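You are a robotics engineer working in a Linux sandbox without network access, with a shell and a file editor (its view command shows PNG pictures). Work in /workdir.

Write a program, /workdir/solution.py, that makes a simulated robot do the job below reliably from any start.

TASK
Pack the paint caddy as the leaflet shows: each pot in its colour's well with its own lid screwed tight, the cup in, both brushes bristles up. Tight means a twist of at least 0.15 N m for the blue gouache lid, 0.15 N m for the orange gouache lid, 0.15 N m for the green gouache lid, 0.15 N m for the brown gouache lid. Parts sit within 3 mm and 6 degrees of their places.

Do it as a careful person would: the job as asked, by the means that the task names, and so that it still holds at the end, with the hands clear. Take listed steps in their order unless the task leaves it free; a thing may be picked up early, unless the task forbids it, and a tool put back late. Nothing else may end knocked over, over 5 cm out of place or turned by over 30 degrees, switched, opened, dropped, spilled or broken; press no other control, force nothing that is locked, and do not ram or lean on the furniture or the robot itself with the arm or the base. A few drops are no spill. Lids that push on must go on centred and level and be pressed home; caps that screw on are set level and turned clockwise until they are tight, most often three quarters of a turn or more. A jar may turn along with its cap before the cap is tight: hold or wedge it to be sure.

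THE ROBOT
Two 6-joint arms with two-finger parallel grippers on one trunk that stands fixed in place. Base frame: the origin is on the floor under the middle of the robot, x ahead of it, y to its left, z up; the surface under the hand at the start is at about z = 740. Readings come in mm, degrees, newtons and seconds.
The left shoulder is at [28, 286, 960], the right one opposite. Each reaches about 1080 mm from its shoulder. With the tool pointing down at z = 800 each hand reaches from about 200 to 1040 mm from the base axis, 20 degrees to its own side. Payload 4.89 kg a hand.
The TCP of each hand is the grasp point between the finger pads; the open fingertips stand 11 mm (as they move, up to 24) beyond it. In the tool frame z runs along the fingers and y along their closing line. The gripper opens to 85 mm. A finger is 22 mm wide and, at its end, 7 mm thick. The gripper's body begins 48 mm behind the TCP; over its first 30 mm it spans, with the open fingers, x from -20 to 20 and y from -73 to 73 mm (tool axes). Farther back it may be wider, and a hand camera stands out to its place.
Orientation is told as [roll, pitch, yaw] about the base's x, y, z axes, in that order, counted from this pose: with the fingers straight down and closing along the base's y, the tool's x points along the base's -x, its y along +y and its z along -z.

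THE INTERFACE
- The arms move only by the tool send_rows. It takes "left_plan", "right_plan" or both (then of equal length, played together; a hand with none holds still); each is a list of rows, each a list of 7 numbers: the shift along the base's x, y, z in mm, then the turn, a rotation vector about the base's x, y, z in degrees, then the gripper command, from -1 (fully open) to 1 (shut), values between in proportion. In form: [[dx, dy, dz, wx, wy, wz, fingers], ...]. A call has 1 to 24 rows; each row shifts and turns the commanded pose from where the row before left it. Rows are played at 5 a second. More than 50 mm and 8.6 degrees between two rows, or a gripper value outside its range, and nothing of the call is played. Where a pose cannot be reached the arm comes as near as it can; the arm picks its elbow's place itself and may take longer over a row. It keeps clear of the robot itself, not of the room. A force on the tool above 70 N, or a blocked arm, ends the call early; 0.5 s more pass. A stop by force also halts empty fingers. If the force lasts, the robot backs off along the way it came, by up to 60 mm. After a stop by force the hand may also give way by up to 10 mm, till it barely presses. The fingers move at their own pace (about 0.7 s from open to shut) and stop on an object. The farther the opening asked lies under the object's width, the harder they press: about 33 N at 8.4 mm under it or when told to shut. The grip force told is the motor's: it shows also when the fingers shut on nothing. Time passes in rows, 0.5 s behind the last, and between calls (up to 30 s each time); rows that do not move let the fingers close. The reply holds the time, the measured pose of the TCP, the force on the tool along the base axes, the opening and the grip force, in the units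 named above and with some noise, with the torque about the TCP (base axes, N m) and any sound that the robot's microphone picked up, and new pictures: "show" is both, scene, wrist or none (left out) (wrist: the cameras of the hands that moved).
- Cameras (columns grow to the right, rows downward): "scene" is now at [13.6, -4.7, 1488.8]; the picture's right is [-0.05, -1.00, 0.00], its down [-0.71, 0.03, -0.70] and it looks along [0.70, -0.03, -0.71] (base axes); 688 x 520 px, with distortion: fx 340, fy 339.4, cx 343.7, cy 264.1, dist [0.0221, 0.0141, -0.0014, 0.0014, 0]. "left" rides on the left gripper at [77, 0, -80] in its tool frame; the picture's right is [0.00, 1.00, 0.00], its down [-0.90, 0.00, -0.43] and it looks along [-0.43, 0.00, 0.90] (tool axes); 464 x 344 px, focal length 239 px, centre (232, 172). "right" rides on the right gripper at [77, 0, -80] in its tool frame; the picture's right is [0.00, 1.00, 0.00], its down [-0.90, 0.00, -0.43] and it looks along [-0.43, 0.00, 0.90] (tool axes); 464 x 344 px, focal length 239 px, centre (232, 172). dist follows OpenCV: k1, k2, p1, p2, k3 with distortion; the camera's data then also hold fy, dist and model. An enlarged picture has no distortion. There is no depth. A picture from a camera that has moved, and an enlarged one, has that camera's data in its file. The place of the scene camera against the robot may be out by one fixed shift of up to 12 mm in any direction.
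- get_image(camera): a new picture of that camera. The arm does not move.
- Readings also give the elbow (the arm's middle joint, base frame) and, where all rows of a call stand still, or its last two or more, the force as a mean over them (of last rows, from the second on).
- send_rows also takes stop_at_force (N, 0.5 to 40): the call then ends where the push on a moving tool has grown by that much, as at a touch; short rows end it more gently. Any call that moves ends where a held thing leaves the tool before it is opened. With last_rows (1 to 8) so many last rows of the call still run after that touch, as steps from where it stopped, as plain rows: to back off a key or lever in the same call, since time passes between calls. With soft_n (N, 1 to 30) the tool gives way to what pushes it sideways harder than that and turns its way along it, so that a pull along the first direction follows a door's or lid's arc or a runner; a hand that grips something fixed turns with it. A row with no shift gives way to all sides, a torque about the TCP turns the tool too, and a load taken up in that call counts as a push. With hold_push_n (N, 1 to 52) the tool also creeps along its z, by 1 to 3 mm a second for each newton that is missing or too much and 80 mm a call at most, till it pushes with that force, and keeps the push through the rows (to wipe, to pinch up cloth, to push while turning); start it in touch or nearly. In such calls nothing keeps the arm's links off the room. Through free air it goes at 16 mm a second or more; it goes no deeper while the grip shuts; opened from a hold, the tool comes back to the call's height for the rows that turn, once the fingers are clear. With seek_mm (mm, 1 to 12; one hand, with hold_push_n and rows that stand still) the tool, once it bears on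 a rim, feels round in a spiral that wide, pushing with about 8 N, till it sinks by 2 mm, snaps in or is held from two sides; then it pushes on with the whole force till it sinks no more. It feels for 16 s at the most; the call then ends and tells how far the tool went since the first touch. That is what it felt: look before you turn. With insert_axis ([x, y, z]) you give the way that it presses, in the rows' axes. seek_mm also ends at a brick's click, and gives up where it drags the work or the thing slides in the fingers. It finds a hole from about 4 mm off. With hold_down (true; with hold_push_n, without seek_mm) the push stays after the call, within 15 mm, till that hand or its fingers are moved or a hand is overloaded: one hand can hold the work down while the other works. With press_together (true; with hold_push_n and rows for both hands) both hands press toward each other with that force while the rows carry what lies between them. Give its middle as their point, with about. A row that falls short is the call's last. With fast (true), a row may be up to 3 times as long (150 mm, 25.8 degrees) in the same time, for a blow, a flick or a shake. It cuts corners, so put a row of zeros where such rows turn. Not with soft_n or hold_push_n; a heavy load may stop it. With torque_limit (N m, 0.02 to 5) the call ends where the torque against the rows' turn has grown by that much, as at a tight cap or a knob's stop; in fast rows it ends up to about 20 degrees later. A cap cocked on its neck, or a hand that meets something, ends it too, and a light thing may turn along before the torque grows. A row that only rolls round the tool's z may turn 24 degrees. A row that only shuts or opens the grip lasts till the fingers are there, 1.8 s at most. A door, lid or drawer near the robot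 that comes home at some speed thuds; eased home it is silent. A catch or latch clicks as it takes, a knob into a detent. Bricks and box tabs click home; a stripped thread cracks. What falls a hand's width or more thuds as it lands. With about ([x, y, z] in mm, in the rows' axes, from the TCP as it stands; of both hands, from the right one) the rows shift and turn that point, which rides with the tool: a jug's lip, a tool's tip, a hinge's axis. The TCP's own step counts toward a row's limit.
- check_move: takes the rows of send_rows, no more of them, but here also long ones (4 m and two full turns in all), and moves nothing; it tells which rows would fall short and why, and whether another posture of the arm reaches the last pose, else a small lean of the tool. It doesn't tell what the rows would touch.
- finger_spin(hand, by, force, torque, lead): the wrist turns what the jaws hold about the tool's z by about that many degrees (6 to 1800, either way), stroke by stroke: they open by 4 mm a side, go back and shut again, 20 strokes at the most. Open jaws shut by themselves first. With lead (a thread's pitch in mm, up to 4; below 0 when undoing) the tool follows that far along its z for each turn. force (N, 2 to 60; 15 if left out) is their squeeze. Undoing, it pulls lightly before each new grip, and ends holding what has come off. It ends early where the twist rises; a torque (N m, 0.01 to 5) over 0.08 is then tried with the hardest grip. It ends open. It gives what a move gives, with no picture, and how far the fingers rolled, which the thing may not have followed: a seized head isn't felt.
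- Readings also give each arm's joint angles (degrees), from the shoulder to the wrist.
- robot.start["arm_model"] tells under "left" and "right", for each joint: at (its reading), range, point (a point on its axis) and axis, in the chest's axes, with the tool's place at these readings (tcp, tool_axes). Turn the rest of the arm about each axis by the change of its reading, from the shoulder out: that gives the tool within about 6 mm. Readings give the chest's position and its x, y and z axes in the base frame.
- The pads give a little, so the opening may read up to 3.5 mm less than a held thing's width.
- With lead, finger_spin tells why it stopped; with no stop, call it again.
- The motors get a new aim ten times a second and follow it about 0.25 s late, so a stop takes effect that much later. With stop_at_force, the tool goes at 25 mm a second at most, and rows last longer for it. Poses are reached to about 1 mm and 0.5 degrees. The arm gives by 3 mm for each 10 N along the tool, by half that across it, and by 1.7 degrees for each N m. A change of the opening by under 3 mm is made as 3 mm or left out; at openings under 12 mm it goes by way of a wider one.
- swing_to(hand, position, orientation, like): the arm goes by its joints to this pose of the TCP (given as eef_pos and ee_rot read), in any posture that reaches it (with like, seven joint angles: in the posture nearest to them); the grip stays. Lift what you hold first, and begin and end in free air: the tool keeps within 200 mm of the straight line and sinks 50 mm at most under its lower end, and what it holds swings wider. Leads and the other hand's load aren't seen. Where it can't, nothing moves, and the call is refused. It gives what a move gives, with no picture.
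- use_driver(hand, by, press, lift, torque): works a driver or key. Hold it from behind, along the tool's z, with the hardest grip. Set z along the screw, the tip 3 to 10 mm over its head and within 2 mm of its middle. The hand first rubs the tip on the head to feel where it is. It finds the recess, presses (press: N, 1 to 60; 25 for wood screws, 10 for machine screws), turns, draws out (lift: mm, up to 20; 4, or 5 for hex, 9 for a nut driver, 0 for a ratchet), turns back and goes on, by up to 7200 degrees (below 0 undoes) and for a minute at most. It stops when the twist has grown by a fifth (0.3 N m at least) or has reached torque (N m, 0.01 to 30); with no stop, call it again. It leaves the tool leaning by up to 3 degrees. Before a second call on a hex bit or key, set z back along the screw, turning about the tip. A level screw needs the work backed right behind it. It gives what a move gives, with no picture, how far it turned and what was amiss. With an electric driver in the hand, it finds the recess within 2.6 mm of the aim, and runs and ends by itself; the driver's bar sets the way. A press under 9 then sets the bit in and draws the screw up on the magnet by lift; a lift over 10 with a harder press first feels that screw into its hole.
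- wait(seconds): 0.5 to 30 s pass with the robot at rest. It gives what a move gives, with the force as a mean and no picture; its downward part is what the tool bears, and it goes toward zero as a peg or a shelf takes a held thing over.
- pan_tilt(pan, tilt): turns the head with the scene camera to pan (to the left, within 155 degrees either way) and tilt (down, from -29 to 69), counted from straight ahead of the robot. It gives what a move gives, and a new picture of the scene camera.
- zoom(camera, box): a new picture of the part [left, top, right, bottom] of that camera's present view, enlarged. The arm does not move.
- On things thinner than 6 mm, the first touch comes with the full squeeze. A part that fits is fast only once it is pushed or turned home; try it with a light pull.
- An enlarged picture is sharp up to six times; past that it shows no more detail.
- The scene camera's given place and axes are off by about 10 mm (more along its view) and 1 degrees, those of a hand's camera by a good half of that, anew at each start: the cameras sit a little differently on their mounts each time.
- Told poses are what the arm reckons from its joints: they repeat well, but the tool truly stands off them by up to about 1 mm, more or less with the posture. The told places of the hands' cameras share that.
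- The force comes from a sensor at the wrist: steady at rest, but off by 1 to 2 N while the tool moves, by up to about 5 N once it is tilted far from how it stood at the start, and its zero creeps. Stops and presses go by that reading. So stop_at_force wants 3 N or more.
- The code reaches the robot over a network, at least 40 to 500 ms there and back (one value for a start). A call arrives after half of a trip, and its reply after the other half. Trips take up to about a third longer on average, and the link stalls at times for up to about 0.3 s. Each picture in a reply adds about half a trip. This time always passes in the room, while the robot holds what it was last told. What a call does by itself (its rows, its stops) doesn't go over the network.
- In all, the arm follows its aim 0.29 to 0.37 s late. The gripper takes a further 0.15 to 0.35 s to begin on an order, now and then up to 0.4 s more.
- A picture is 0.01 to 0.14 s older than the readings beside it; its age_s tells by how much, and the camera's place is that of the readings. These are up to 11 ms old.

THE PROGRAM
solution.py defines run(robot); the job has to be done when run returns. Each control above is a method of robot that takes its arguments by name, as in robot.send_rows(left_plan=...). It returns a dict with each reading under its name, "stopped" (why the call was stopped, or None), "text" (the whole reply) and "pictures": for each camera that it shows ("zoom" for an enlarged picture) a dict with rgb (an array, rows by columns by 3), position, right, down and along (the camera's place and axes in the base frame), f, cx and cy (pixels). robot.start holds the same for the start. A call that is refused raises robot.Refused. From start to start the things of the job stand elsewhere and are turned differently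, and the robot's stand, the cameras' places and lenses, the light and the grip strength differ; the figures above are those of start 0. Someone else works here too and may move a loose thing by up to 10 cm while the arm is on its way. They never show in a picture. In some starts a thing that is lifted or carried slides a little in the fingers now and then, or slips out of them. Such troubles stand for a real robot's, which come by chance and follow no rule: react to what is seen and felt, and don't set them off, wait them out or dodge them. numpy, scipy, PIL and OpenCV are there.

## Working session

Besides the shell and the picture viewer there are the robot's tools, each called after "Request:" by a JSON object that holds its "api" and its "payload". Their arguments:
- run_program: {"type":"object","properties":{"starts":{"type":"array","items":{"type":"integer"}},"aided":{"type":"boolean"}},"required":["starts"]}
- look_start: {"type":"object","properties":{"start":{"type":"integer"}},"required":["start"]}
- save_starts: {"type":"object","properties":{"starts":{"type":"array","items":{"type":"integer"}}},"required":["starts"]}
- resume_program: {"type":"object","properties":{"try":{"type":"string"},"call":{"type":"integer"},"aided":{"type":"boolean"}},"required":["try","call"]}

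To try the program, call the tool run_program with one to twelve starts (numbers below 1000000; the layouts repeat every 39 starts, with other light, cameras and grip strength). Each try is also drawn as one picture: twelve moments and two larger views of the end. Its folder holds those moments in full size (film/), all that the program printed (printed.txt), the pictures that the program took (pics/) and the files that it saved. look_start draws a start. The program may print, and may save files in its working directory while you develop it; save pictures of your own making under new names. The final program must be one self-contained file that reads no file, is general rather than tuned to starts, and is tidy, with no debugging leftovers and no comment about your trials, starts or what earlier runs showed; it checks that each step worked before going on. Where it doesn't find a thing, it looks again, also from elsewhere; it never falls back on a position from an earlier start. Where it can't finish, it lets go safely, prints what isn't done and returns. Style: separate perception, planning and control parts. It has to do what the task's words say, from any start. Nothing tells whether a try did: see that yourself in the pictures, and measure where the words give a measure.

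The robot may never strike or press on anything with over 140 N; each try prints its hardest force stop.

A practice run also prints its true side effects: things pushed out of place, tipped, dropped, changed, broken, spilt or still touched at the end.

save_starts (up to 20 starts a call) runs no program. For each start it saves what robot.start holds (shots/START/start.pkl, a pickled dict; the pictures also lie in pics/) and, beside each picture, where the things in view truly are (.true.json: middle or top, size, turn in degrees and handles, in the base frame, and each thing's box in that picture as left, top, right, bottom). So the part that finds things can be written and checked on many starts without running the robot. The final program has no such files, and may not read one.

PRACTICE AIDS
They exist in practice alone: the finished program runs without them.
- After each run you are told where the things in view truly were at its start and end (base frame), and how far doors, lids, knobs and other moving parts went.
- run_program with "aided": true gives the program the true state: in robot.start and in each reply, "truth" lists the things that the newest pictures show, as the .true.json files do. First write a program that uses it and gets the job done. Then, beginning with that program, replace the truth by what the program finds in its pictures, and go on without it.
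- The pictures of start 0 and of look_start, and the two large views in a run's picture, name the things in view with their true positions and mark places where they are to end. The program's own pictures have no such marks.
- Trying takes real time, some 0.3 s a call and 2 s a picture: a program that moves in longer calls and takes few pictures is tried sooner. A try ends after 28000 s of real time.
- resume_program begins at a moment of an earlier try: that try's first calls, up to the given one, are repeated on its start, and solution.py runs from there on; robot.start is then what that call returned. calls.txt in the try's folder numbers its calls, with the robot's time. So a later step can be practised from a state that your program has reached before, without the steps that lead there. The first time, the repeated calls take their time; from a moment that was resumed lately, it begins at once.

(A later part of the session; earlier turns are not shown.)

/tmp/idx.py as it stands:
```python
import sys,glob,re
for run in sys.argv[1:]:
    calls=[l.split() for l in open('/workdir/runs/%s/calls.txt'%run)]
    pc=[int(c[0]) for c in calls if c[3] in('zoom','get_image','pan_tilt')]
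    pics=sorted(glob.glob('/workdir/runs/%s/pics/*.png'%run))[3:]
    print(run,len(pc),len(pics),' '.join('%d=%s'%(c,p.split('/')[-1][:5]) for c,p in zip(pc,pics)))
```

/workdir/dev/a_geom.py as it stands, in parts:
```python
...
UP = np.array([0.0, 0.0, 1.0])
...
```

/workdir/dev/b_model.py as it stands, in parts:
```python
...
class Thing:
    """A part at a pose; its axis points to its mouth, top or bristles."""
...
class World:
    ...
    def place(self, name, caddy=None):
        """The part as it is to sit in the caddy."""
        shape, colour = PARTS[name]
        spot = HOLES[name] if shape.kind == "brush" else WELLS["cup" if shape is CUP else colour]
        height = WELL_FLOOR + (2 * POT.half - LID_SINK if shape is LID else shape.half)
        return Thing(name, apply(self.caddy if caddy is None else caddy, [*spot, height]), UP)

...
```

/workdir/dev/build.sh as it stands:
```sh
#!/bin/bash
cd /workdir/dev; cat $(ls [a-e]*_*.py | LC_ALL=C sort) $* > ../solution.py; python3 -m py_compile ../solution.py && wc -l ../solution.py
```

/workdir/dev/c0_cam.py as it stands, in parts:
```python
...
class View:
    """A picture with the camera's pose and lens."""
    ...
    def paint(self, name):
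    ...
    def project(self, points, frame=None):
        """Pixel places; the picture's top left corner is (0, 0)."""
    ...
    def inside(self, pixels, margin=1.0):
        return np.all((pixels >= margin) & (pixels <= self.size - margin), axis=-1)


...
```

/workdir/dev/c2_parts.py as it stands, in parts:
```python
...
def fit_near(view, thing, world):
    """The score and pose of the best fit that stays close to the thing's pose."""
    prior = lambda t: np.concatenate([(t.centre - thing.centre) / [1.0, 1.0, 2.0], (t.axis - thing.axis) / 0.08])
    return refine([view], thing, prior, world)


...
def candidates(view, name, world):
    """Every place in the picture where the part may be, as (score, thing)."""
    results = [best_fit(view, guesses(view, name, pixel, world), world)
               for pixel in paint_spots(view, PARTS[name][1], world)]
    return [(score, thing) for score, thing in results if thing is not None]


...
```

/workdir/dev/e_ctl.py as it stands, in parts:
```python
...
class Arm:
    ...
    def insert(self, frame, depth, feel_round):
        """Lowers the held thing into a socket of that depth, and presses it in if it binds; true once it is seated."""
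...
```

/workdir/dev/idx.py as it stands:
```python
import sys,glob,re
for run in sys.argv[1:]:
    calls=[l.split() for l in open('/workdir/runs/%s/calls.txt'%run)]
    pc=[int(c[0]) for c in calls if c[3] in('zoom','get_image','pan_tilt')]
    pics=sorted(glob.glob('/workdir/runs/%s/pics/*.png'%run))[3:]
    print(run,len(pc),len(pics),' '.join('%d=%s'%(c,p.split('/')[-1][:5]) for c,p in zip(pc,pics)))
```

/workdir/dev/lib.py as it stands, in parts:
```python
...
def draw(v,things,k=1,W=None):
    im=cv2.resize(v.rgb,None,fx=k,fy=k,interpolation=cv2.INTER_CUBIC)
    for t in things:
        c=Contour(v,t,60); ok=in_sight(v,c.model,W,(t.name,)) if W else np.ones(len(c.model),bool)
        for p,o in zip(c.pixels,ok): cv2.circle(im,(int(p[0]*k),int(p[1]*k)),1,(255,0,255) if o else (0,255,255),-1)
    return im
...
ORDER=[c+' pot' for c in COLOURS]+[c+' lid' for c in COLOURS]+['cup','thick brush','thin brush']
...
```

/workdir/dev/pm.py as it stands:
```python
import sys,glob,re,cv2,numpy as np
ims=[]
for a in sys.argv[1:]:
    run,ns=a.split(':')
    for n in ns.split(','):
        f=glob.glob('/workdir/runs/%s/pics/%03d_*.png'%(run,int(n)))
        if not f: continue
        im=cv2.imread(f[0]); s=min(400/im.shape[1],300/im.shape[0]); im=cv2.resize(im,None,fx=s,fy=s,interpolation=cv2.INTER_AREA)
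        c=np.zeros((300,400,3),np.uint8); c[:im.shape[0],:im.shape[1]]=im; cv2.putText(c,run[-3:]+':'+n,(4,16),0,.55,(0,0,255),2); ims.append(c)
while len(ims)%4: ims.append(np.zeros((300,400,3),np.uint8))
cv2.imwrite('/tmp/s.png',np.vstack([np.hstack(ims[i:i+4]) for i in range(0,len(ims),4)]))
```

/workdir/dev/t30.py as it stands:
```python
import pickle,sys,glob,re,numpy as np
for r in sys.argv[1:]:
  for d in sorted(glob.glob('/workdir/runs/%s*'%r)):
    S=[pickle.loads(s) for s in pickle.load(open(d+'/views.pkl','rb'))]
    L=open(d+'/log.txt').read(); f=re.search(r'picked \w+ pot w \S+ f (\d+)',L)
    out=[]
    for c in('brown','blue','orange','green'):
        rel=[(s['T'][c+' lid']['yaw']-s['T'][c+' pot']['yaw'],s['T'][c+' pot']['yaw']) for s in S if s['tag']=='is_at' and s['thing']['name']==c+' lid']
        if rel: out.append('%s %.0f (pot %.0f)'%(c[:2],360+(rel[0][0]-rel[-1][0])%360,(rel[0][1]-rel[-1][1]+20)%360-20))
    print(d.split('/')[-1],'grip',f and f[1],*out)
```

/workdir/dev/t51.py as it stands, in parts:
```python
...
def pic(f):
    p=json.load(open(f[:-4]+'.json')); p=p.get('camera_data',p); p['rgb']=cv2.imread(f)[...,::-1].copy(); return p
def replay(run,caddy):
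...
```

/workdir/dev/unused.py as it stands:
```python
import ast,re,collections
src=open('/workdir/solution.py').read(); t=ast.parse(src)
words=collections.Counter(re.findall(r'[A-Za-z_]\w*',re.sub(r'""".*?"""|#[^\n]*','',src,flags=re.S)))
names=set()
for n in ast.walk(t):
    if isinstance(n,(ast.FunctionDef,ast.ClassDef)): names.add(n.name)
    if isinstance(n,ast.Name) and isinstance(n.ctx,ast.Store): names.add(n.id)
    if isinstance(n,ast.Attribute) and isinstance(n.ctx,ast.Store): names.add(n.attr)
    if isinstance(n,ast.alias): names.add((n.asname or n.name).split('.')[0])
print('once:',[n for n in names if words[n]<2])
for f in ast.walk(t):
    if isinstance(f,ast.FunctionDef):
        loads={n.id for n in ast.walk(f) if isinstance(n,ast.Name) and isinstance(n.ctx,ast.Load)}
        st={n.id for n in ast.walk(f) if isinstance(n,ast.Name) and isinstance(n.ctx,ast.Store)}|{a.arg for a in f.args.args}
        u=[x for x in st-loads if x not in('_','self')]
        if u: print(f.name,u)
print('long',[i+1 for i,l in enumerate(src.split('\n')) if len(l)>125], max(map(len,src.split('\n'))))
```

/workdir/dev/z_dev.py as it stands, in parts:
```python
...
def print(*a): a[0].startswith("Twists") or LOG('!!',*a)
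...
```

```bash
cd /workdir; for d in $(ls -d runs/* | tail -2); do echo == $d; grep -A6 'forced lean' $d/log.txt | grep -v -e socket -e is_at -e '^--' | cut -c1-110; grep -e '!!' -e STOP -e SOUND $d/log.txt | cut -c1-150; done
```

```text
== runs/039_start27
  54  102 forced lean blue pot True
  56  109 look blue pot l [0.7 0.4 0.1 0.  0. ]
  60  119 picked blue pot w 41.6 f 40 lean 54
  62  121 held [ 3.1 -0.   0.6  0.6  1. ] slip [ 2.5 -0.7  0.4  0.5]
  64  129 lower short 0.1 F [ 0.5 -0.9  0.8]
  68  137 look blue pot l [ 0.5 -0.3  0.2  0.   0. ]
  72  148 picked blue pot w 41.6 f 39 lean 0
 120  253 forced lean green pot True
 122  260 look green pot l [ 0.7 -0.9 -0.1  0.   0. ]
 126  271 picked green pot w 41.6 f 39 lean 61
 129  278 held [ 0.6  1.3 -2.3  0.   0. ] slip [ 0.7 -0.7 -1.5  0.2]
 131  287 lower short -2.0 F [-0.1 -0.8  2.1]
 136  297 look green pot l [ 1.1 -0.4 -0.   0.   0. ]
 140  307 picked green pot w 41.9 f 40 lean 0
 196  454 forced lean blue lid True
 198  462 look blue lid r [ 0.  -0.2  0.3  0.   0. ]
 202  472 picked blue lid w 45.2 f 40 lean 54
 204  478 held [-0.2 -0.6  0.5  0.5  0. ] slip [-0.3 -0.5  0.5  0.4]
 206  486 lower short 0.3 F [0.8 0.5 0.3]
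 210  494 look blue lid r [-0.   0.1  0.7  0.   0. ]
 214  504 picked blue lid w 45.2 f 40 lean 0
 302  741 forced lean green lid True
 304  749 look green lid r [ 0.  -0.5  0.6  0.   0. ]
 306  755 look green lid r [ 0.2 -0.3  0.8  0.   0. ]
 310  766 picked green lid w 45.5 f 40 lean 16
 312  769 held [ 0.6 -0.7 -0.4  0.6  0. ] slip [ 0.5 -0.1 -0.1  0.6]
 314  777 lower short 0.5 F [ 0.6 -0.2  0.7]
 348  872 forced lean cup True
 350  878 look cup l [ 1.1  0.6 -0.4  0.   0. ]
 354  887 picked cup w 43.9 f 18 lean 54
 356  892 held [ 2.7 -0.3 -0.2  0.5  0. ] slip [ 1.1 -0.6  0.7  0.3]
 358  899 lower short -0.0 F [1.  0.8 1.4]
 363  913 look cup r [0.1 0.3 0.  0.  0. ]
 367  922 picked cup w 42.5 f 19 lean 0
  91  189 !! Trouble: the fingers missed the orange pot
 441 1077 !! The caddy is packed.
== runs/039_start9
  57   79 forced lean blue pot True
  59   84 look blue pot l [ 4.5 -0.5 -0.1  0.   0. ]
  63   93 picked blue pot w 41.6 f 39 lean 54
  64   96    STOP stopped in row 13 (left hand): the held thing left the tool; the commanded pose is now the m
  64   96 !! Trouble: the left hand did not arrive (stopped in row 13 (left hand): the held thing left the too
  71  102 survey ['blue pot'] missing []
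  77  116 examine blue pot [ 0.5 -1.5  0.  90.  90. ]
 175  336 forced lean green pot True
 177  343 look green pot r [ 0.4 -0.   0.2  0.   0. ]
 181  351 picked green pot w 41.6 f 39 lean 61
 183  353 held [ 1.   0.2 -2.   1.6  1. ] slip [ 0.1  1.2 -3.   1.6]
 185  360 lower short -1.6 F [-0.9  1.2  1.2]
 189  369 look green pot r [-0.4 -0.7  0.   0.   0. ]
 193  377 picked green pot w 41.2 f 40 lean 0
 313  640 forced lean blue lid True
 315  645 look blue lid r [-0.3 -0.8  1.   0.   0. ]
 319  653 picked blue lid w 45.2 f 39 lean 54
 321  656 held [-0.  -0.5  1.1  0.   0. ] slip [ 0.6 -0.3  0.7  0. ]
 323  662 lower short 1.3 F [0.4 0.6 1. ]
 328  675 look blue lid l [-0.2 -1.3  0.8  0.   0. ]
 332  682 picked blue lid w 45.2 f 39 lean 0
 464  998 forced lean cup True
 466 1003 look cup l [-0.7 -1.1  0.2  0.   0. ]
 470 1011 picked cup w 44.0 f 19 lean 54
 472 1016 held [ 0.2 -1.3  0.3  0.5  0. ] slip [ 0.9 -0.9  0.3  0.1]
 474 1022 lower short 0.5 F [ 0.5 -0.4  1.1]
 479 1034 look cup r [ 0.2 -0.2  0.1  0.   0. ]
 483 1042 picked cup w 42.4 f 20 lean 8
  64   96    STOP stopped in row 13 (left hand): the held thing left the tool; the commanded pose is now the measured one
  64   96 !! Trouble: the left hand did not arrive (stopped in row 13 (left hand): the held thing left the tool; the commanded pose is now the measure
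 117  205    STOP stopped in row 11 (left hand): the held thing left the tool; the commanded pose is now the measured one
 117  205 !! Trouble: the left hand did not arrive (stopped in row 11 (left hand): the held thing left the tool; the commanded pose is now the measure
 274  545 !! Trouble: the brown lid is not down on its pot
 557 1173 !! The caddy is packed.
```

```bash
cd /workdir; awk '$1>=195 && $1<=313' runs/039_start9/log.txt | cut -c1-150; python3 dev/t30.py 039
```

```text
 195  381 held [ 0.   0.5 -1.5  0.2  0. ] slip [ 0.7  0.4 -1.6  0.4]
 195  381 socket [-0.5  0.3 -0.1]
 197  388 lower short -1.4 F [-0.4 -0.9  0.6]
 197  388 insert True [-0.3  0.5 -1.4]
 200  392 is_at green pot r [-1.3 -1.4 -0.4  2.   0. ] score 0.53
 206  400 look brown lid r [-0.5 -0.4  0.5  0.   0. ]
 210  408 picked brown lid w 45.2 f 40 lean 16
 212  412 held [ 0.3 -0.  -0.3  0.4  0. ] slip [ 0.4 -0.3  5.   0.3]
 212  412 socket [-1.8  0.1 -0.4]
 214  419 lower short 0.2 F [0.5 0.1 0.4]
 214  419 insert True [0.  0.  0.2]
 217  423 is_at brown lid r [ 0.2 -0.9  0.   0.2  0. ] score 0.62
 219  426 is_at brown lid r [ 0.7 -0.8  0.6  0.2  0. ] score 0.66
 224  437 twist 80/80 push 10 False  z 806.2 [ 2.   1.8 10.9] T 0.06
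 230  450 twist 80/80 push 10 False  z 803.5 [-0.5 -3.  10.5] T 0.05
 236  463 twist 80/80 push 10 False  z 803.1 [-2.  -1.8  9.9] T 0.05
 242  477 twist 80/80 push 10 False  z 802.2 [-1.6 -1.3  9.4] T 0.06
 248  490 twist 80/80 push 10 False  z 802.3 [-0.3  0.3  9.6] T 0.07
 254  504 twist 80/80 push 10 False  z 802.1 [-3.4 -0.4  9.3] T 0.05
 260  518 twist 51/80 push 10 True  z 802.2 [-0.6  0.6  1.6] T -0.02
 266  529 lower short 0.2 F [0.4 0.5 1. ]
 268  536 twist 36/36 push 27 False  z 824.4 [-3.  -0.6 27.6] T 0.16
 272  541 lower short 3.8 F [ 0.1 -0.8 -2.7]
 274  545 !! Trouble: the brown lid is not down on its pot
 279  549 survey ['brown lid'] missing [] ('brown lid', [61.0, 1.0, -46.0, 0.0, 0.0])
 285  564 examine brown lid [-0.4 -0.1 -0.4  0.   0. ]
 292  593 examine brown lid [-0.  -0.  -0.9  0.   0. ]
 294  607 is_at brown lid r [-0.2  0.   0.1  0.2  0. ] score 0.68
 299  616 twist 2/110 push 10 True  z 805.6 [-0.9  0.3 -1. ] T 0.03
 305  626 lower short -0.0 F [0.6 0.7 1.5]
 307  633 twist 26/36 push 27 True  z 825.8 [-1.1  0.7  4.1] T 0.05
 313  640 forced lean blue lid True
039_start27 grip 40 br 535 (pot 12) bl 535 (pot 35) or 534 (pot 27) gr 540 (pot 30)
039_start9 grip 39 br 538 (pot 20) bl 540 (pot 28) or 533 (pot 16) gr 539 (pot 19)
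```

```bash
cd /workdir/dev; ./build.sh; python3 unused.py; cp ../solution.py v3_clean.txt; sed -n 1,32p ../solution.py; grep -n -E 'open\(|pickle|truth|LOG|TAP|imwrite' ../solution.py; grep -n '#' ../solution.py | grep -v '====' | cut -c1-150
```

```text
2306 ../solution.py
once: []
long [] 125
"""Packs the paint caddy: pots into their wells, lids screwed tight, then the cup and the brushes.

The file has these parts:
  geometry and model  the arms' kinematics, the shapes of the things, and what is known of the table
  perception          calibrates the cameras on the caddy's rings and fits the things' outlines to pictures
  planning            chooses grasps, resting places and clear ways
  control             moves an arm, by touch where it is near something
  the job             takes the steps in order, checks each, and looks again where one has failed
"""

from collections import namedtuple
from contextlib import suppress
from functools import lru_cache
from itertools import chain, combinations, islice, product

import cv2
import numpy as np
from scipy import ndimage
from scipy.optimize import least_squares
from scipy.spatial.transform import Rotation, Slerp


# ======================================================================================
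# Geometry helpers (mm and degrees; poses are 4 x 4 matrices in the base frame)
# ======================================================================================

UP = np.array([0.0, 0.0, 1.0])
TOOL_DOWN = np.diag([-1.0, 1.0, -1.0])


def unit(v):
    v = np.asarray(v, float)
24:# Geometry helpers (mm and degrees; poses are 4 x 4 matrices in the base frame)
171:# Model of the things
180:# The caddy's frame: origin under its middle, x along its front row of wells, y to the back row.
410:# Perception: cameras
571:# Perception: edges, the caddy and the cameras' calibration
760:# Perception: the parts
764:CAPPED_SCORE = 0.44  # an open pot looks a little like its lid, so a lid on its own pot needs a better fit
993:    if colour == "white":  # the leaflet is white too
1113:# Perception: the bench
1175:# Perception: keeping the model up to date
1315:        if load.shape.kind == "brush" and expected.tilt > 45.0:  # from above, its height and slant don't show
1318:        slips, rarity = [], 4.0 if load.shape.kind == "brush" else 1.0  # a brush's small swings hardly show
1347:# Planning
1467:# For each kind: the stretch of its axis that the pads may bear on, the least length of that
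1468:# contact, and heights for the pads' middle with the best first.
1728:# Control
1918:# The job
1926:# A lid is run down in a grip and tightened with the fingertips on its top, where they can push hard enough
1927:# to keep the pot from turning in its well. Each pair is a push (N) and the torque (N m) that ends the turn.
1940:        # A fit that breaks down on an odd picture counts as a failed step, too.
1954:    # ---- getting to know the scene
2043:    # ---- moving one part
2140:    # ---- screwing a lid
2202:    # ---- the whole job
```

Request:
{"api": "run_program", "payload": {"starts": [475,477,478,481,484,486,489,490,492,498], "aided": false}}

```text
start 475: the program ran to its end; ended at 754 s after 371 calls; force stops 0; side effects: none; picture: runs/040_start475/film.png
truly, at the start (base frame, mm): wooden paint caddy middle [825.0, -25.0, 758.0], turned -90.0 degrees; blue gouache pot middle [792.0, 282.0, 777.0], turned -3.0 degrees; orange gouache pot middle [684.0, -22.0, 765.0], turned -38.0 degrees; green gouache pot middle [673.0, 179.0, 765.0], turned 81.0 degrees; brown gouache pot middle [948.0, -16.0, 765.0], turned -101.0 degrees; white brush cup middle [677.0, 61.0, 763.0], turned 18.0 degrees; thick stencil brush middle [913.0, -215.0, 770.0], turned -90.0 degrees; thin stencil brush middle [913.0, -275.0, 768.0], turned -90.0 degrees; blue gouache lid middle [677.0, -409.0, 746.0], turned -71.0 degrees; orange gouache lid middle [737.0, -197.0, 758.0], turned 165.0 degrees; green gouache lid middle [707.0, -494.0, 746.0], turned 22.0 degrees; brown gouache lid middle [780.0, -316.0, 758.0], turned -131.0 degrees; paint pot ware board middle [875.0, 260.0, 746.0], turned -90.0 degrees
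truly, at the end (base frame, mm): wooden paint caddy middle [826.0, -24.0, 758.0], turned -90.0 degrees; blue gouache pot middle [787.0, 55.0, 771.0], turned -38.0 degrees; orange gouache pot middle [788.0, -24.0, 771.0], turned -77.0 degrees; green gouache pot middle [788.0, -101.0, 771.0], turned 15.0 degrees; brown gouache pot middle [866.0, 54.0, 771.0], turned -127.0 degrees; white brush cup middle [864.0, -25.0, 769.0], turned 31.0 degrees; thick stencil brush middle [864.0, -85.0, 804.0], turned -76.0 degrees; thin stencil brush middle [865.0, -125.0, 804.0], turned -61.0 degrees; blue gouache lid middle [787.0, 55.0, 793.0], turned 140.0 degrees; orange gouache lid middle [788.0, -24.0, 793.0], turned -36.0 degrees; green gouache lid middle [788.0, -101.0, 793.0], turned -163.0 degrees; brown gouache lid middle [866.0, 54.0, 793.0], turned 57.0 degrees
The caddy is packed.
Twists (N m): brown lid 0.28, blue lid 0.28, orange lid 0.28, green lid 0.28

start 477: the program ran to its end; ended at 875 s after 398 calls; force stops 0; side effects: none; picture: runs/040_start477/film.png
truly, at the start (base frame, mm): wooden paint caddy middle [875.0, -75.0, 758.0], turned -90.0 degrees; blue gouache pot middle [861.0, 207.0, 777.0], turned -26.0 degrees; orange gouache pot middle [920.0, 274.0, 777.0], turned -74.0 degrees; green gouache pot middle [718.0, 141.0, 765.0], turned 107.0 degrees; brown gouache pot middle [1001.0, -31.0, 765.0], turned -151.0 degrees; white brush cup middle [1037.0, 213.0, 775.0], turned -88.0 degrees; thick stencil brush middle [963.0, -265.0, 770.0], turned -90.0 degrees; thin stencil brush middle [963.0, -325.0, 768.0], turned -90.0 degrees; blue gouache lid middle [716.0, -39.0, 746.0], turned -9.0 degrees; orange gouache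 lid middle [784.0, -327.0, 758.0], turned -94.0 degrees; green gouache lid middle [915.0, -499.0, 757.0], turned 169.0 degrees; brown gouache lid middle [671.0, -375.0, 746.0], turned 5.0 degrees; paint pot ware board middle [921.0, 208.0, 746.0], turned -91.0 degrees
truly, at the end (base frame, mm): wooden paint caddy middle [875.0, -75.0, 758.0], turned -90.0 degrees; blue gouache pot middle [838.0, 3.0, 771.0], turned -52.0 degrees; orange gouache pot middle [837.0, -75.0, 771.0], turned -155.0 degrees; green gouache pot middle [838.0, -152.0, 771.0], turned 78.0 degrees; brown gouache pot middle [915.0, 4.0, 771.0], turned -167.0 degrees; white brush cup middle [914.0, -74.0, 769.0], turned -118.0 degrees; thick stencil brush middle [914.0, -134.0, 804.0], turned -74.0 degrees; thin stencil brush middle [914.0, -175.0, 804.0], turned -59.0 degrees; blue gouache lid middle [838.0, 3.0, 793.0], turned 177.0 degrees; orange gouache lid middle [837.0, -75.0, 793.0], turned 66.0 degrees; green gouache lid middle [838.0, -152.0, 793.0], turned 37.0 degrees; brown gouache lid middle [915.0, 4.0, 793.0], turned -155.0 degrees
The caddy is packed.
Twists (N m): brown lid 0.28, blue lid 0.28, orange lid 0.28, green lid 0.28

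start 478: the program ran to its end; ended at 987 s after 447 calls; force stops 0; side effects: none; picture: runs/040_start478/film.png
truly, at the start (base frame, mm): wooden paint caddy middle [816.0, -32.0, 758.0], turned -100.0 degrees; blue gouache pot middle [966.0, 13.0, 765.0], turned -145.0 degrees; orange gouache pot middle [854.0, 301.0, 777.0], turned -139.0 degrees; green gouache pot middle [745.0, 238.0, 777.0], turned -33.0 degrees; brown gouache pot middle [996.0, 266.0, 777.0], turned -64.0 degrees; white brush cup middle [903.0, 186.0, 775.0], turned 68.0 degrees; thick stencil brush middle [887.0, -232.0, 770.0], turned -85.0 degrees; thin stencil brush middle [892.0, -291.0, 768.0], turned -85.0 degrees; blue gouache lid middle [922.0, -372.0, 758.0], turned 80.0 degrees; orange gouache lid middle [678.0, -249.0, 754.0], turned 164.0 degrees; green gouache lid middle [633.0, -89.0, 746.0], turned -76.0 degrees; brown gouache lid middle [976.0, -123.0, 746.0], turned 88.0 degrees; paint pot ware board middle [875.0, 260.0, 746.0], turned -90.0 degrees; lid ware board middle [857.0, -329.0, 753.0], turned -85.0 degrees
truly, at the end (base frame, mm): wooden paint caddy middle [816.0, -32.0, 758.0], turned -100.0 degrees; blue gouache pot middle [791.0, 54.0, 771.0], turned -179.0 degrees; orange gouache pot middle [779.0, -25.0, 771.0], turned -133.0 degrees; green gouache pot middle [765.0, -101.0, 771.0], turned -98.0 degrees; brown gouache pot middle [869.0, 38.0, 771.0], turned -68.0 degrees; white brush cup middle [855.0, -40.0, 769.0], turned 8.0 degrees; thick stencil brush middle [844.0, -98.0, 804.0], turned -91.0 degrees; thin stencil brush middle [837.0, -137.0, 804.0], turned -45.0 degrees; blue gouache lid middle [791.0, 54.0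, 793.0], turned -69.0 degrees; orange gouache lid middle [779.0, -25.0, 793.0], turned 2.0 degrees; green gouache lid middle [765.0, -101.0, 793.0], turned 85.0 degrees; brown gouache lid middle [869.0, 38.0, 793.0], turned -101.0 degrees
Trouble: the brown pot slipped out
Trouble: the left hand did not arrive (stopped in row 12 (left hand): the held thing left the tool; the commanded pose is now the measured one)
The caddy is packed.
Twists (N m): brown lid 0.28, blue lid 0.28, orange lid 0.28, green lid 0.28

start 481: the program ran to its end; ended at 1766 s after 771 calls; force stops 0; side effects: none; picture: runs/040_start481/film.png
truly, at the start (base frame, mm): wooden paint caddy middle [825.0, -25.0, 758.0], turned -90.0 degrees; blue gouache pot middle [736.0, 276.0, 777.0], turned 95.0 degrees; orange gouache pot middle [840.0, 353.0, 777.0], turned 172.0 degrees; green gouache pot middle [668.0, 119.0, 765.0], turned 176.0 degrees; brown gouache pot middle [992.0, -86.0, 765.0], turned 42.0 degrees; white brush cup middle [668.0, 240.0, 763.0], turned -39.0 degrees; thick stencil brush middle [913.0, -215.0, 770.0], turned -90.0 degrees; thin stencil brush middle [913.0, -275.0, 768.0], turned -90.0 degrees; blue gouache lid middle [933.0, -378.0, 758.0], turned 100.0 degrees; orange gouache lid middle [710.0, -226.0, 757.0], turned 167.0 degrees; green gouache lid middle [566.0, -328.0, 746.0], turned 118.0 degrees; brown gouache lid middle [862.0, -335.0, 758.0], turned -16.0 degrees; paint pot ware board middle [875.0, 260.0, 746.0], turned -90.0 degrees
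truly, at the end (base frame, mm): wooden paint caddy middle [825.0, -25.0, 758.0], turned -90.0 degrees; blue gouache pot middle [787.0, 53.0, 771.0], turned 59.0 degrees; orange gouache pot middle [787.0, -24.0, 771.0], turned 96.0 degrees; green gouache pot middle [787.0, -103.0, 771.0], turned 143.0 degrees; brown gouache pot middle [864.0, 53.0, 771.0], turned 31.0 degrees; white brush cup middle [865.0, -25.0, 769.0], turned -38.0 degrees; thick stencil brush middle [864.0, -85.0, 804.0], turned -83.0 degrees; thin stencil brush middle [864.0, -124.0, 804.0], turned -59.0 degrees; blue gouache lid middle [787.0, 53.0, 793.0], turned -64.0 degrees; orange gouache lid middle [787.0, -24.0, 793.0], turned -10.0 degrees; green gouache lid middle [787.0, -103.0, 793.0], turned -93.0 degrees; brown gouache lid middle [864.0, 53.0, 793.0], turned -165.0 degrees
Trouble: the fingers missed the brown lid
Trouble: the orange lid may not be where it seemed to be
Trouble: the orange lid is nowhere to be seen
Trouble: the orange lid is nowhere to be seen
Not done: orange lid
Twists (N m): brown lid 0.28, blue lid 0.28, green lid 0.28

start 484: the program ran to its end; ended at 752 s after 360 calls; force stops 0; side effects: none; picture: runs/040_start484/film.png
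truly, at the start (base frame, mm): wooden paint caddy middle [825.0, -25.0, 758.0], turned -90.0 degrees; blue gouache pot middle [985.0, 19.0, 765.0], turned 165.0 degrees; orange gouache pot middle [692.0, 86.0, 765.0], turned -98.0 degrees; green gouache pot middle [866.0, 175.0, 777.0], turned 108.0 degrees; brown gouache pot middle [677.0, 158.0, 765.0], turned 155.0 degrees; white brush cup middle [946.0, 95.0, 763.0], turned -5.0 degrees; thick stencil brush middle [913.0, -215.0, 770.0], turned -90.0 degrees; thin stencil brush middle [913.0, -275.0, 768.0], turned -90.0 degrees; blue gouache lid middle [981.0, -94.0, 746.0], turned -30.0 degrees; orange gouache lid middle [595.0, -201.0, 746.0], turned 32.0 degrees; green gouache lid middle [939.0, -383.0, 758.0], turned 89.0 degrees; brown gouache lid middle [766.0, -224.0, 758.0], turned 119.0 degrees; lid ware board middle [875.0, -310.0, 753.0], turned -90.0 degrees; paint pot ware board middle [875.0, 260.0, 746.0], turned -90.0 degrees
truly, at the end (base frame, mm): wooden paint caddy middle [826.0, -25.0, 758.0], turned -90.0 degrees; blue gouache pot middle [786.0, 54.0, 771.0], turned 155.0 degrees; orange gouache pot middle [787.0, -24.0, 771.0], turned -114.0 degrees; green gouache pot middle [788.0, -102.0, 771.0], turned 74.0 degrees; brown gouache pot middle [866.0, 53.0, 771.0], turned 143.0 degrees; white brush cup middle [864.0, -25.0, 769.0], turned -35.0 degrees; thick stencil brush middle [865.0, -85.0, 804.0], turned -75.0 degrees; thin stencil brush middle [865.0, -125.0, 804.0], turned -57.0 degrees; blue gouache lid middle [786.0, 54.0, 793.0], turned 140.0 degrees; orange gouache lid middle [787.0, -24.0, 793.0], turned -174.0 degrees; green gouache lid middle [788.0, -102.0, 793.0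], turned -97.0 degrees; brown gouache lid middle [866.0, 53.0, 793.0], turned -54.0 degrees
The caddy is packed.
Twists (N m): brown lid 0.28, blue lid 0.28, orange lid 0.28, green lid 0.28

start 486: the program ran to its end; ended at 863 s after 373 calls; force stops 0; side effects: none; picture: runs/040_start486/film.png
truly, at the start (base frame, mm): wooden paint caddy middle [801.0, -128.0, 758.0], turned -92.0 degrees; blue gouache pot middle [663.0, -172.0, 765.0], turned 61.0 degrees; orange gouache pot middle [963.0, -22.0, 765.0], turned 68.0 degrees; green gouache pot middle [766.0, 214.0, 777.0], turned 118.0 degrees; brown gouache pot middle [1007.0, 121.0, 777.0], turned 0.0 degrees; white brush cup middle [846.0, 78.0, 775.0], turned 173.0 degrees; thick stencil brush middle [913.0, -315.0, 770.0], turned -90.0 degrees; thin stencil brush middle [913.0, -375.0, 768.0], turned -90.0 degrees; blue gouache lid middle [657.0, -500.0, 746.0], turned -100.0 degrees; orange gouache lid middle [804.0, -355.0, 758.0], turned 133.0 degrees; green gouache lid middle [651.0, -29.0, 746.0], turned -2.0 degrees; brown gouache lid middle [601.0, -311.0, 746.0], turned -89.0 degrees; paint pot ware board middle [875.0, 160.0, 746.0], turned -90.0 degrees
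truly, at the end (base frame, mm): wooden paint caddy middle [803.0, -128.0, 758.0], turned -92.0 degrees; blue gouache pot middle [768.0, -48.0, 771.0], turned 47.0 degrees; orange gouache pot middle [765.0, -125.0, 771.0], turned 53.0 degrees; green gouache pot middle [762.0, -204.0, 771.0], turned 104.0 degrees; brown gouache pot middle [846.0, -51.0, 771.0], turned -28.0 degrees; white brush cup middle [842.0, -129.0, 769.0], turned -172.0 degrees; thick stencil brush middle [839.0, -190.0, 804.0], turned -78.0 degrees; thin stencil brush middle [838.0, -229.0, 804.0], turned 15.0 degrees; blue gouache lid middle [768.0, -48.0, 793.0], turned 100.0 degrees; orange gouache lid middle [765.0, -125.0, 793.0], turned -46.0 degrees; green gouache lid middle [762.0, -204.0, 793.0], turned 141.0 degrees; brown gouache lid middle [846.0, -51.0, 793.0], turned 98.0 degrees
The caddy is packed.
Twists (N m): brown lid 0.28, blue lid 0.28, orange lid 0.28, green lid 0.28

start 489: the program ran to its end; ended at 810 s after 382 calls; force stops 0; side effects: none; picture: runs/040_start489/film.png
truly, at the start (base frame, mm): wooden paint caddy middle [724.0, -69.0, 758.0], turned -89.0 degrees; blue gouache pot middle [835.0, 157.0, 777.0], turned -35.0 degrees; orange gouache pot middle [841.0, 264.0, 777.0], turned -2.0 degrees; green gouache pot middle [632.0, 255.0, 777.0], turned 42.0 degrees; brown gouache pot middle [590.0, 183.0, 765.0], turned -177.0 degrees; white brush cup middle [770.0, 296.0, 775.0], turned -7.0 degrees; thick stencil brush middle [813.0, -265.0, 770.0], turned -90.0 degrees; thin stencil brush middle [813.0, -325.0, 768.0], turned -90.0 degrees; blue gouache lid middle [862.0, -117.0, 746.0], turned 44.0 degrees; orange gouache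 lid middle [543.0, -358.0, 746.0], turned -130.0 degrees; green gouache lid middle [756.0, -507.0, 754.0], turned 116.0 degrees; brown gouache lid middle [649.0, -248.0, 758.0], turned 148.0 degrees; paint pot ware board middle [775.0, 210.0, 746.0], turned -90.0 degrees; lid ware board middle [775.0, -360.0, 753.0], turned -90.0 degrees
truly, at the end (base frame, mm): wooden paint caddy middle [726.0, -68.0, 758.0], turned -89.0 degrees; blue gouache pot middle [686.0, 10.0, 771.0], turned -96.0 degrees; orange gouache pot middle [688.0, -70.0, 771.0], turned -65.0 degrees; green gouache pot middle [688.0, -147.0, 771.0], turned -41.0 degrees; brown gouache pot middle [764.0, 9.0, 771.0], turned 161.0 degrees; white brush cup middle [766.0, -68.0, 769.0], turned -53.0 degrees; thick stencil brush middle [765.0, -128.0, 804.0], turned -75.0 degrees; thin stencil brush middle [766.0, -168.0, 804.0], turned -61.0 degrees; blue gouache lid middle [686.0, 10.0, 793.0], turned -164.0 degrees; orange gouache lid middle [688.0, -70.0, 793.0], turned 52.0 degrees; green gouache lid middle [688.0, -147.0, 793.0], turned -9.0 degrees; brown gouache lid middle [764.0, 9.0, 793.0], turned -24.0 degrees
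The caddy is packed.
Twists (N m): brown lid 0.28, blue lid 0.28, orange lid 0.28, green lid 0.28

start 490: the program ran to its end; ended at 855 s after 378 calls; force stops 0; side effects: none; picture: runs/040_start490/film.png
truly, at the start (base frame, mm): wooden paint caddy middle [775.0, -75.0, 758.0], turned -90.0 degrees; blue gouache pot middle [821.0, 135.0, 777.0], turned 24.0 degrees; orange gouache pot middle [921.0, 235.0, 777.0], turned 12.0 degrees; green gouache pot middle [913.0, 131.0, 777.0], turned 170.0 degrees; brown gouache pot middle [917.0, -102.0, 765.0], turned -67.0 degrees; white brush cup middle [652.0, 22.0, 763.0], turned -123.0 degrees; thick stencil brush middle [858.0, -255.0, 770.0], turned -89.0 degrees; thin stencil brush middle [858.0, -315.0, 768.0], turned -89.0 degrees; blue gouache lid middle [603.0, -124.0, 746.0], turned -42.0 degrees; orange gouache lid middle [854.0, -564.0, 746.0], turned -124.0 degrees; green gouache lid middle [665.0, -280.0, 758.0], turned 26.0 degrees; brown gouache lid middle [755.0, -265.0, 758.0], turned -7.0 degrees; paint pot ware board middle [825.0, 210.0, 746.0], turned -90.0 degrees
truly, at the end (base frame, mm): wooden paint caddy middle [776.0, -74.0, 758.0], turned -90.0 degrees; blue gouache pot middle [737.0, 6.0, 771.0], turned -4.0 degrees; orange gouache pot middle [739.0, -73.0, 771.0], turned -105.0 degrees; green gouache pot middle [736.0, -150.0, 771.0], turned 122.0 degrees; brown gouache pot middle [817.0, 4.0, 771.0], turned -89.0 degrees; white brush cup middle [815.0, -74.0, 769.0], turned -122.0 degrees; thick stencil brush middle [815.0, -133.0, 804.0], turned -75.0 degrees; thin stencil brush middle [814.0, -174.0, 804.0], turned -60.0 degrees; blue gouache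 lid middle [737.0, 6.0, 793.0], turned 116.0 degrees; orange gouache lid middle [739.0, -73.0, 793.0], turned 44.0 degrees; green gouache lid middle [736.0, -150.0, 793.0], turned -172.0 degrees; brown gouache lid middle [817.0, 4.0, 793.0], turned 169.0 degrees
Trouble: the cup slipped out
The caddy is packed.
Twists (N m): brown lid 0.28, blue lid 0.28, orange lid 0.28, green lid 0.28

start 492: the program ran to its end; ended at 799 s after 369 calls; force stops 0; side effects: none; picture: runs/040_start492/film.png
truly, at the start (base frame, mm): wooden paint caddy middle [836.0, -36.0, 758.0], turned -91.0 degrees; blue gouache pot middle [894.0, 154.0, 777.0], turned 4.0 degrees; orange gouache pot middle [993.0, 39.0, 765.0], turned -21.0 degrees; green gouache pot middle [744.0, 338.0, 777.0], turned 121.0 degrees; brown gouache pot middle [1000.0, -119.0, 765.0], turned -83.0 degrees; white brush cup middle [951.0, 312.0, 775.0], turned 57.0 degrees; thick stencil brush middle [913.0, -215.0, 770.0], turned -90.0 degrees; thin stencil brush middle [913.0, -275.0, 768.0], turned -90.0 degrees; blue gouache lid middle [674.0, -67.0, 746.0], turned 177.0 degrees; orange gouache lid middle [716.0, -407.0, 758.0], turned -34.0 degrees; green gouache lid middle [608.0, -159.0, 746.0], turned 106.0 degrees; brown gouache lid middle [689.0, -213.0, 746.0], turned 89.0 degrees; paint pot ware board middle [854.0, 269.0, 746.0], turned -87.0 degrees; lid ware board middle [875.0, -310.0, 753.0], turned -90.0 degrees
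truly, at the end (base frame, mm): wooden paint caddy middle [837.0, -36.0, 758.0], turned -91.0 degrees; blue gouache pot middle [800.0, 43.0, 771.0], turned -14.0 degrees; orange gouache pot middle [798.0, -34.0, 771.0], turned -103.0 degrees; green gouache pot middle [798.0, -113.0, 771.0], turned 55.0 degrees; brown gouache pot middle [878.0, 42.0, 771.0], turned -101.0 degrees; white brush cup middle [876.0, -36.0, 769.0], turned 12.0 degrees; thick stencil brush middle [875.0, -96.0, 804.0], turned -67.0 degrees; thin stencil brush middle [874.0, -137.0, 804.0], turned -60.0 degrees; blue gouache lid middle [800.0, 43.0, 793.0], turned -2.0 degrees; orange gouache lid middle [798.0, -34.0, 793.0], turned 140.0 degrees; green gouache lid middle [798.0, -113.0, 793.0], turned -110.0 degrees; brown gouache lid middle [878.0, 42.0, 793.0], turned -117.0 degrees
The caddy is packed.
Twists (N m): brown lid 0.28, blue lid 0.28, orange lid 0.28, green lid 0.28

start 498: the program ran to its end; ended at 1891 s after 750 calls; force stops 0; side effects: none; picture: runs/040_start498/film.png
truly, at the start (base frame, mm): wooden paint caddy middle [787.0, -104.0, 758.0], turned -96.0 degrees; blue gouache pot middle [698.0, 165.0, 777.0], turned 31.0 degrees; orange gouache pot middle [612.0, 133.0, 765.0], turned -81.0 degrees; green gouache pot middle [636.0, -18.0, 765.0], turned 50.0 degrees; brown gouache pot middle [623.0, -192.0, 765.0], turned 157.0 degrees; white brush cup middle [845.0, 77.0, 775.0], turned 23.0 degrees; thick stencil brush middle [863.0, -315.0, 770.0], turned -90.0 degrees; thin stencil brush middle [863.0, -375.0, 768.0], turned -90.0 degrees; blue gouache lid middle [539.0, -266.0, 746.0], turned 71.0 degrees; orange gouache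 lid middle [697.0, -289.0, 758.0], turned 103.0 degrees; green gouache lid middle [925.0, -146.0, 746.0], turned 161.0 degrees; brown gouache lid middle [604.0, -352.0, 746.0], turned 45.0 degrees; paint pot ware board middle [817.0, 178.0, 746.0], turned -90.0 degrees; lid ware board middle [825.0, -410.0, 753.0], turned -90.0 degrees
truly, at the end (base frame, mm): wooden paint caddy middle [788.0, -104.0, 758.0], turned -96.0 degrees; blue gouache pot middle [759.0, -22.0, 771.0], turned 4.0 degrees; orange gouache pot middle [751.0, -101.0, 771.0], turned -152.0 degrees; green gouache pot middle [742.0, -179.0, 771.0], turned -3.0 degrees; brown gouache pot middle [834.0, -30.0, 771.0], turned 121.0 degrees; white brush cup middle [828.0, -109.0, 769.0], turned -144.0 degrees; thick stencil brush middle [821.0, -169.0, 804.0], turned -75.0 degrees; thin stencil brush middle [817.0, -208.0, 804.0], turned -46.0 degrees; blue gouache lid middle [759.0, -22.0, 793.0], turned -101.0 degrees; orange gouache lid middle [751.0, -101.0, 793.0], turned -97.0 degrees; green gouache lid middle [742.0, -179.0, 793.0], turned -70.0 degrees; brown gouache lid middle [834.0, -30.0, 793.0], turned -151.0 degrees
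Trouble: the fingers missed the brown pot
Trouble: the cup may not be where it seemed to be
Trouble: the cup may not be where it seemed to be
The caddy is packed.
Twists (N m): brown lid 0.28, blue lid 0.28, orange lid 0.28, green lid 0.28
```

```bash
cd /workdir; python3 dev/idx.py 040_start481 | tr ' ' '\n' | awk -F= '$1>190 && $1<480' | tr '\n' ' '
```

```text
293 293 216=253_z 217=254_z 218=255_z 219=256_z 221=258_z 223=260_z 224=261_z 225=262_z 226=263_z 227=264_z 229=266_l 232=270_l 234=272_z 236=274_l 238=276_l 240=278_z 242=281_l 245=284_l 247=286_z 249=288_l 252=291_l 254=294_z 257=297_l 260=300_l 262=302_z 264=304_l 267=308_r 269=310_z 271=312_l 274=315_l 276=318_z 278=320_l 281=323_l 283=325_z 286=328_l 289=332_l 291=334_z 294=337_l 296=339_l 298=341_z 300=343_l 303=347_r 305=349_z 307=351_r 310=354_r 312=356_z 314=359_r 317=362_r 320=365_z 326=372_l 331=377_z 333=379_z 360=408_z 361=409_z 362=410_z 364=412_z 370=418_r 375=423_z 377=426_z 410=460_z 411=461_z 412=462_z 414=464_z 420=471_r 425=476_z 427=478_z 428=479_z 429=480_z 431=482_z 437=488_r 443=495_z 449=501_r 454=506_z 456=508_z 457=509_z 458=510_z 460=512_z 466=518_r 472=525_z 478=531_r 
```

```bash
cd /workdir; python3 dev/idx.py 040_start481 | tr ' ' '\n' | awk -F= '$1>=480 && $1<520' | tr '\n' ' '; python3 dev/pm.py 040_start481:255,258,262,263,264,266,270,365,377,379,408,410
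```

```text
483=536_z 485=538_z 486=539_z 487=540_z 488=541_z 489=542_z 490=543_z 492=545_z 495=548_z 497=550_z 498=551_z 499=552_z 500=553_z 501=554_z 502=555_z 503=556_z 504=557_z 506=560_l 509=563_l 511=565_z 513=567_r 516=570_r 518=572_z 
```

View /tmp/s.png

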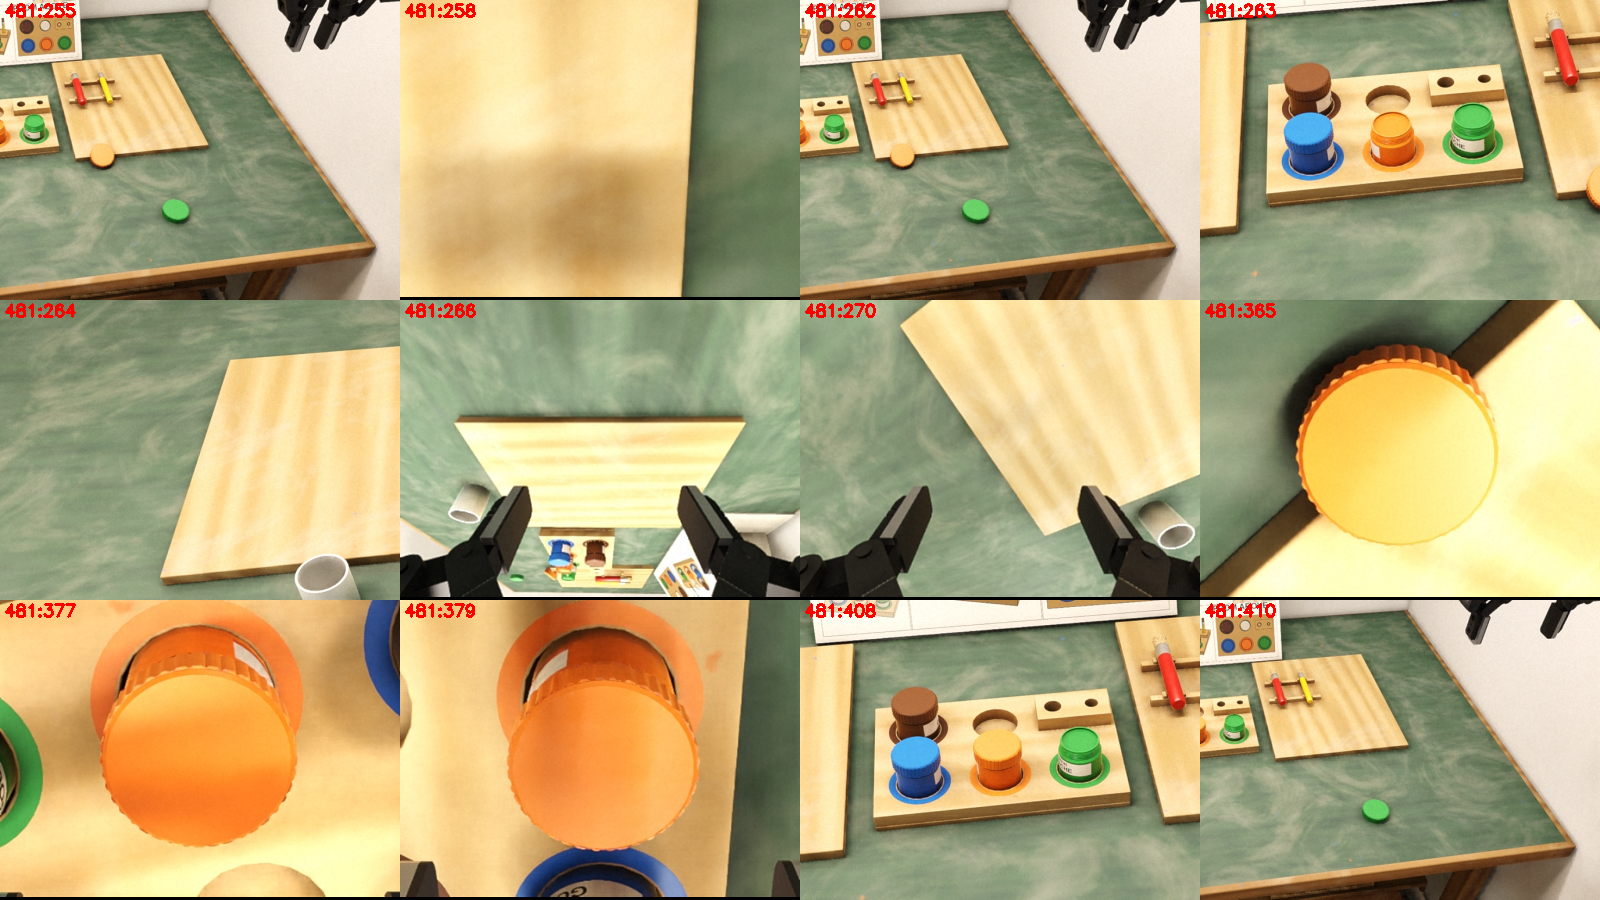

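```bash
cd /workdir/dev; cat > t53.py <<'EOF'
from t51 import *
cams,W,F=replay('040_start481',(825,-25,-90))
g=lambda n:[f for f in F if '/%03d_'%n in f][0]
for n in ORDER: W.things[n]=W.place(n)
ims=[]
def cam_of(p):
    return cams['scene'] if p['position'][2]>1400 else None
for n,side in((542,'scene'),(543,'scene'),(545,'left'),(548,'right'),(377,'right'),(379,'right')):
    v=View(cams[side],pic(g(n))); t=W.place('orange lid'); 
    if n<400: t=Thing(t.name,t.centre+4*UP,UP)
    s,seen=fit_near(v,t,W); print(n,side,'%.2f'%s,seen.centre-t.centre)
    a=draw(v,[seen],1,W); b=np.dstack([v.paint('orange')*255]*3).astype(np.uint8)
    ims.append(np.vstack([cv2.resize(x,(400,300),interpolation=cv2.INTER_AREA) for x in(a,b)]))
    c=v.project(t.centre+6*UP).astype(int)
    if v.inside(c): print('   rgb',v.rgb[c[1]-3:c[1]+3,c[0]-3:c[0]+3].reshape(-1,3).mean(0),'gains',v.camera.gains)
v=View(cams['scene'],pic(g(255))); ims.insert(0,np.vstack([cv2.resize(x,(400,300),interpolation=cv2.INTER_AREA) for x in(v.rgb,np.dstack([v.paint('orange')*255]*3).astype(np.uint8))]))
cv2.imwrite('/tmp/s.png',np.hstack([ims[i] for i in(0,2,3,4)])[...,::-1])
print('table',np.median(v.rgb[...,1][v.paint('table')>.9])/255)
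for n in ORDER[6:]: del W.things[n]
for n in(254,255,256): v=View(cams['scene'],pic(g(n))); print(n,[('%.2f'%s,t.centre.round(),round(t.tilt)) for s,t in candidates(v,'orange lid',W)])
EOF
OMP_NUM_THREADS=1 timeout 550 python3 t53.py
```

```text
542 scene 0.40 [0.43 0.54 0.21]
   rgb [254.81 212.33 108.33] gains [0.94 1.   1.02]
543 scene 0.39 [0.44 0.59 0.18]
   rgb [253.61 209.75 108.17] gains [0.94 1.   1.02]
545 left 0.33 [ 0.4   0.61 -0.06]
   rgb [254.08 203.31  84.33] gains [0.93 1.   1.03]
548 right 0.43 [0.36 0.67 0.27]
   rgb [254.44 185.81  78.31] gains [0.92 1.   1.04]
377 right 0.20 [-1.61  0.36 -1.05]
   rgb [253.25 126.39  34.58] gains [0.92 1.   1.04]
379 right 0.33 [-0.71 -2.99  0.41]
   rgb [254.42 156.53  72.03] gains [0.92 1.   1.04]
table 0.5490196078431373
254 [('0.42', array([779., -29., 767.]), 0)]
255 [('0.53', array([780., -30., 767.]), 0)]
256 [('0.34', array([779., -29., 767.]), 0)]
```

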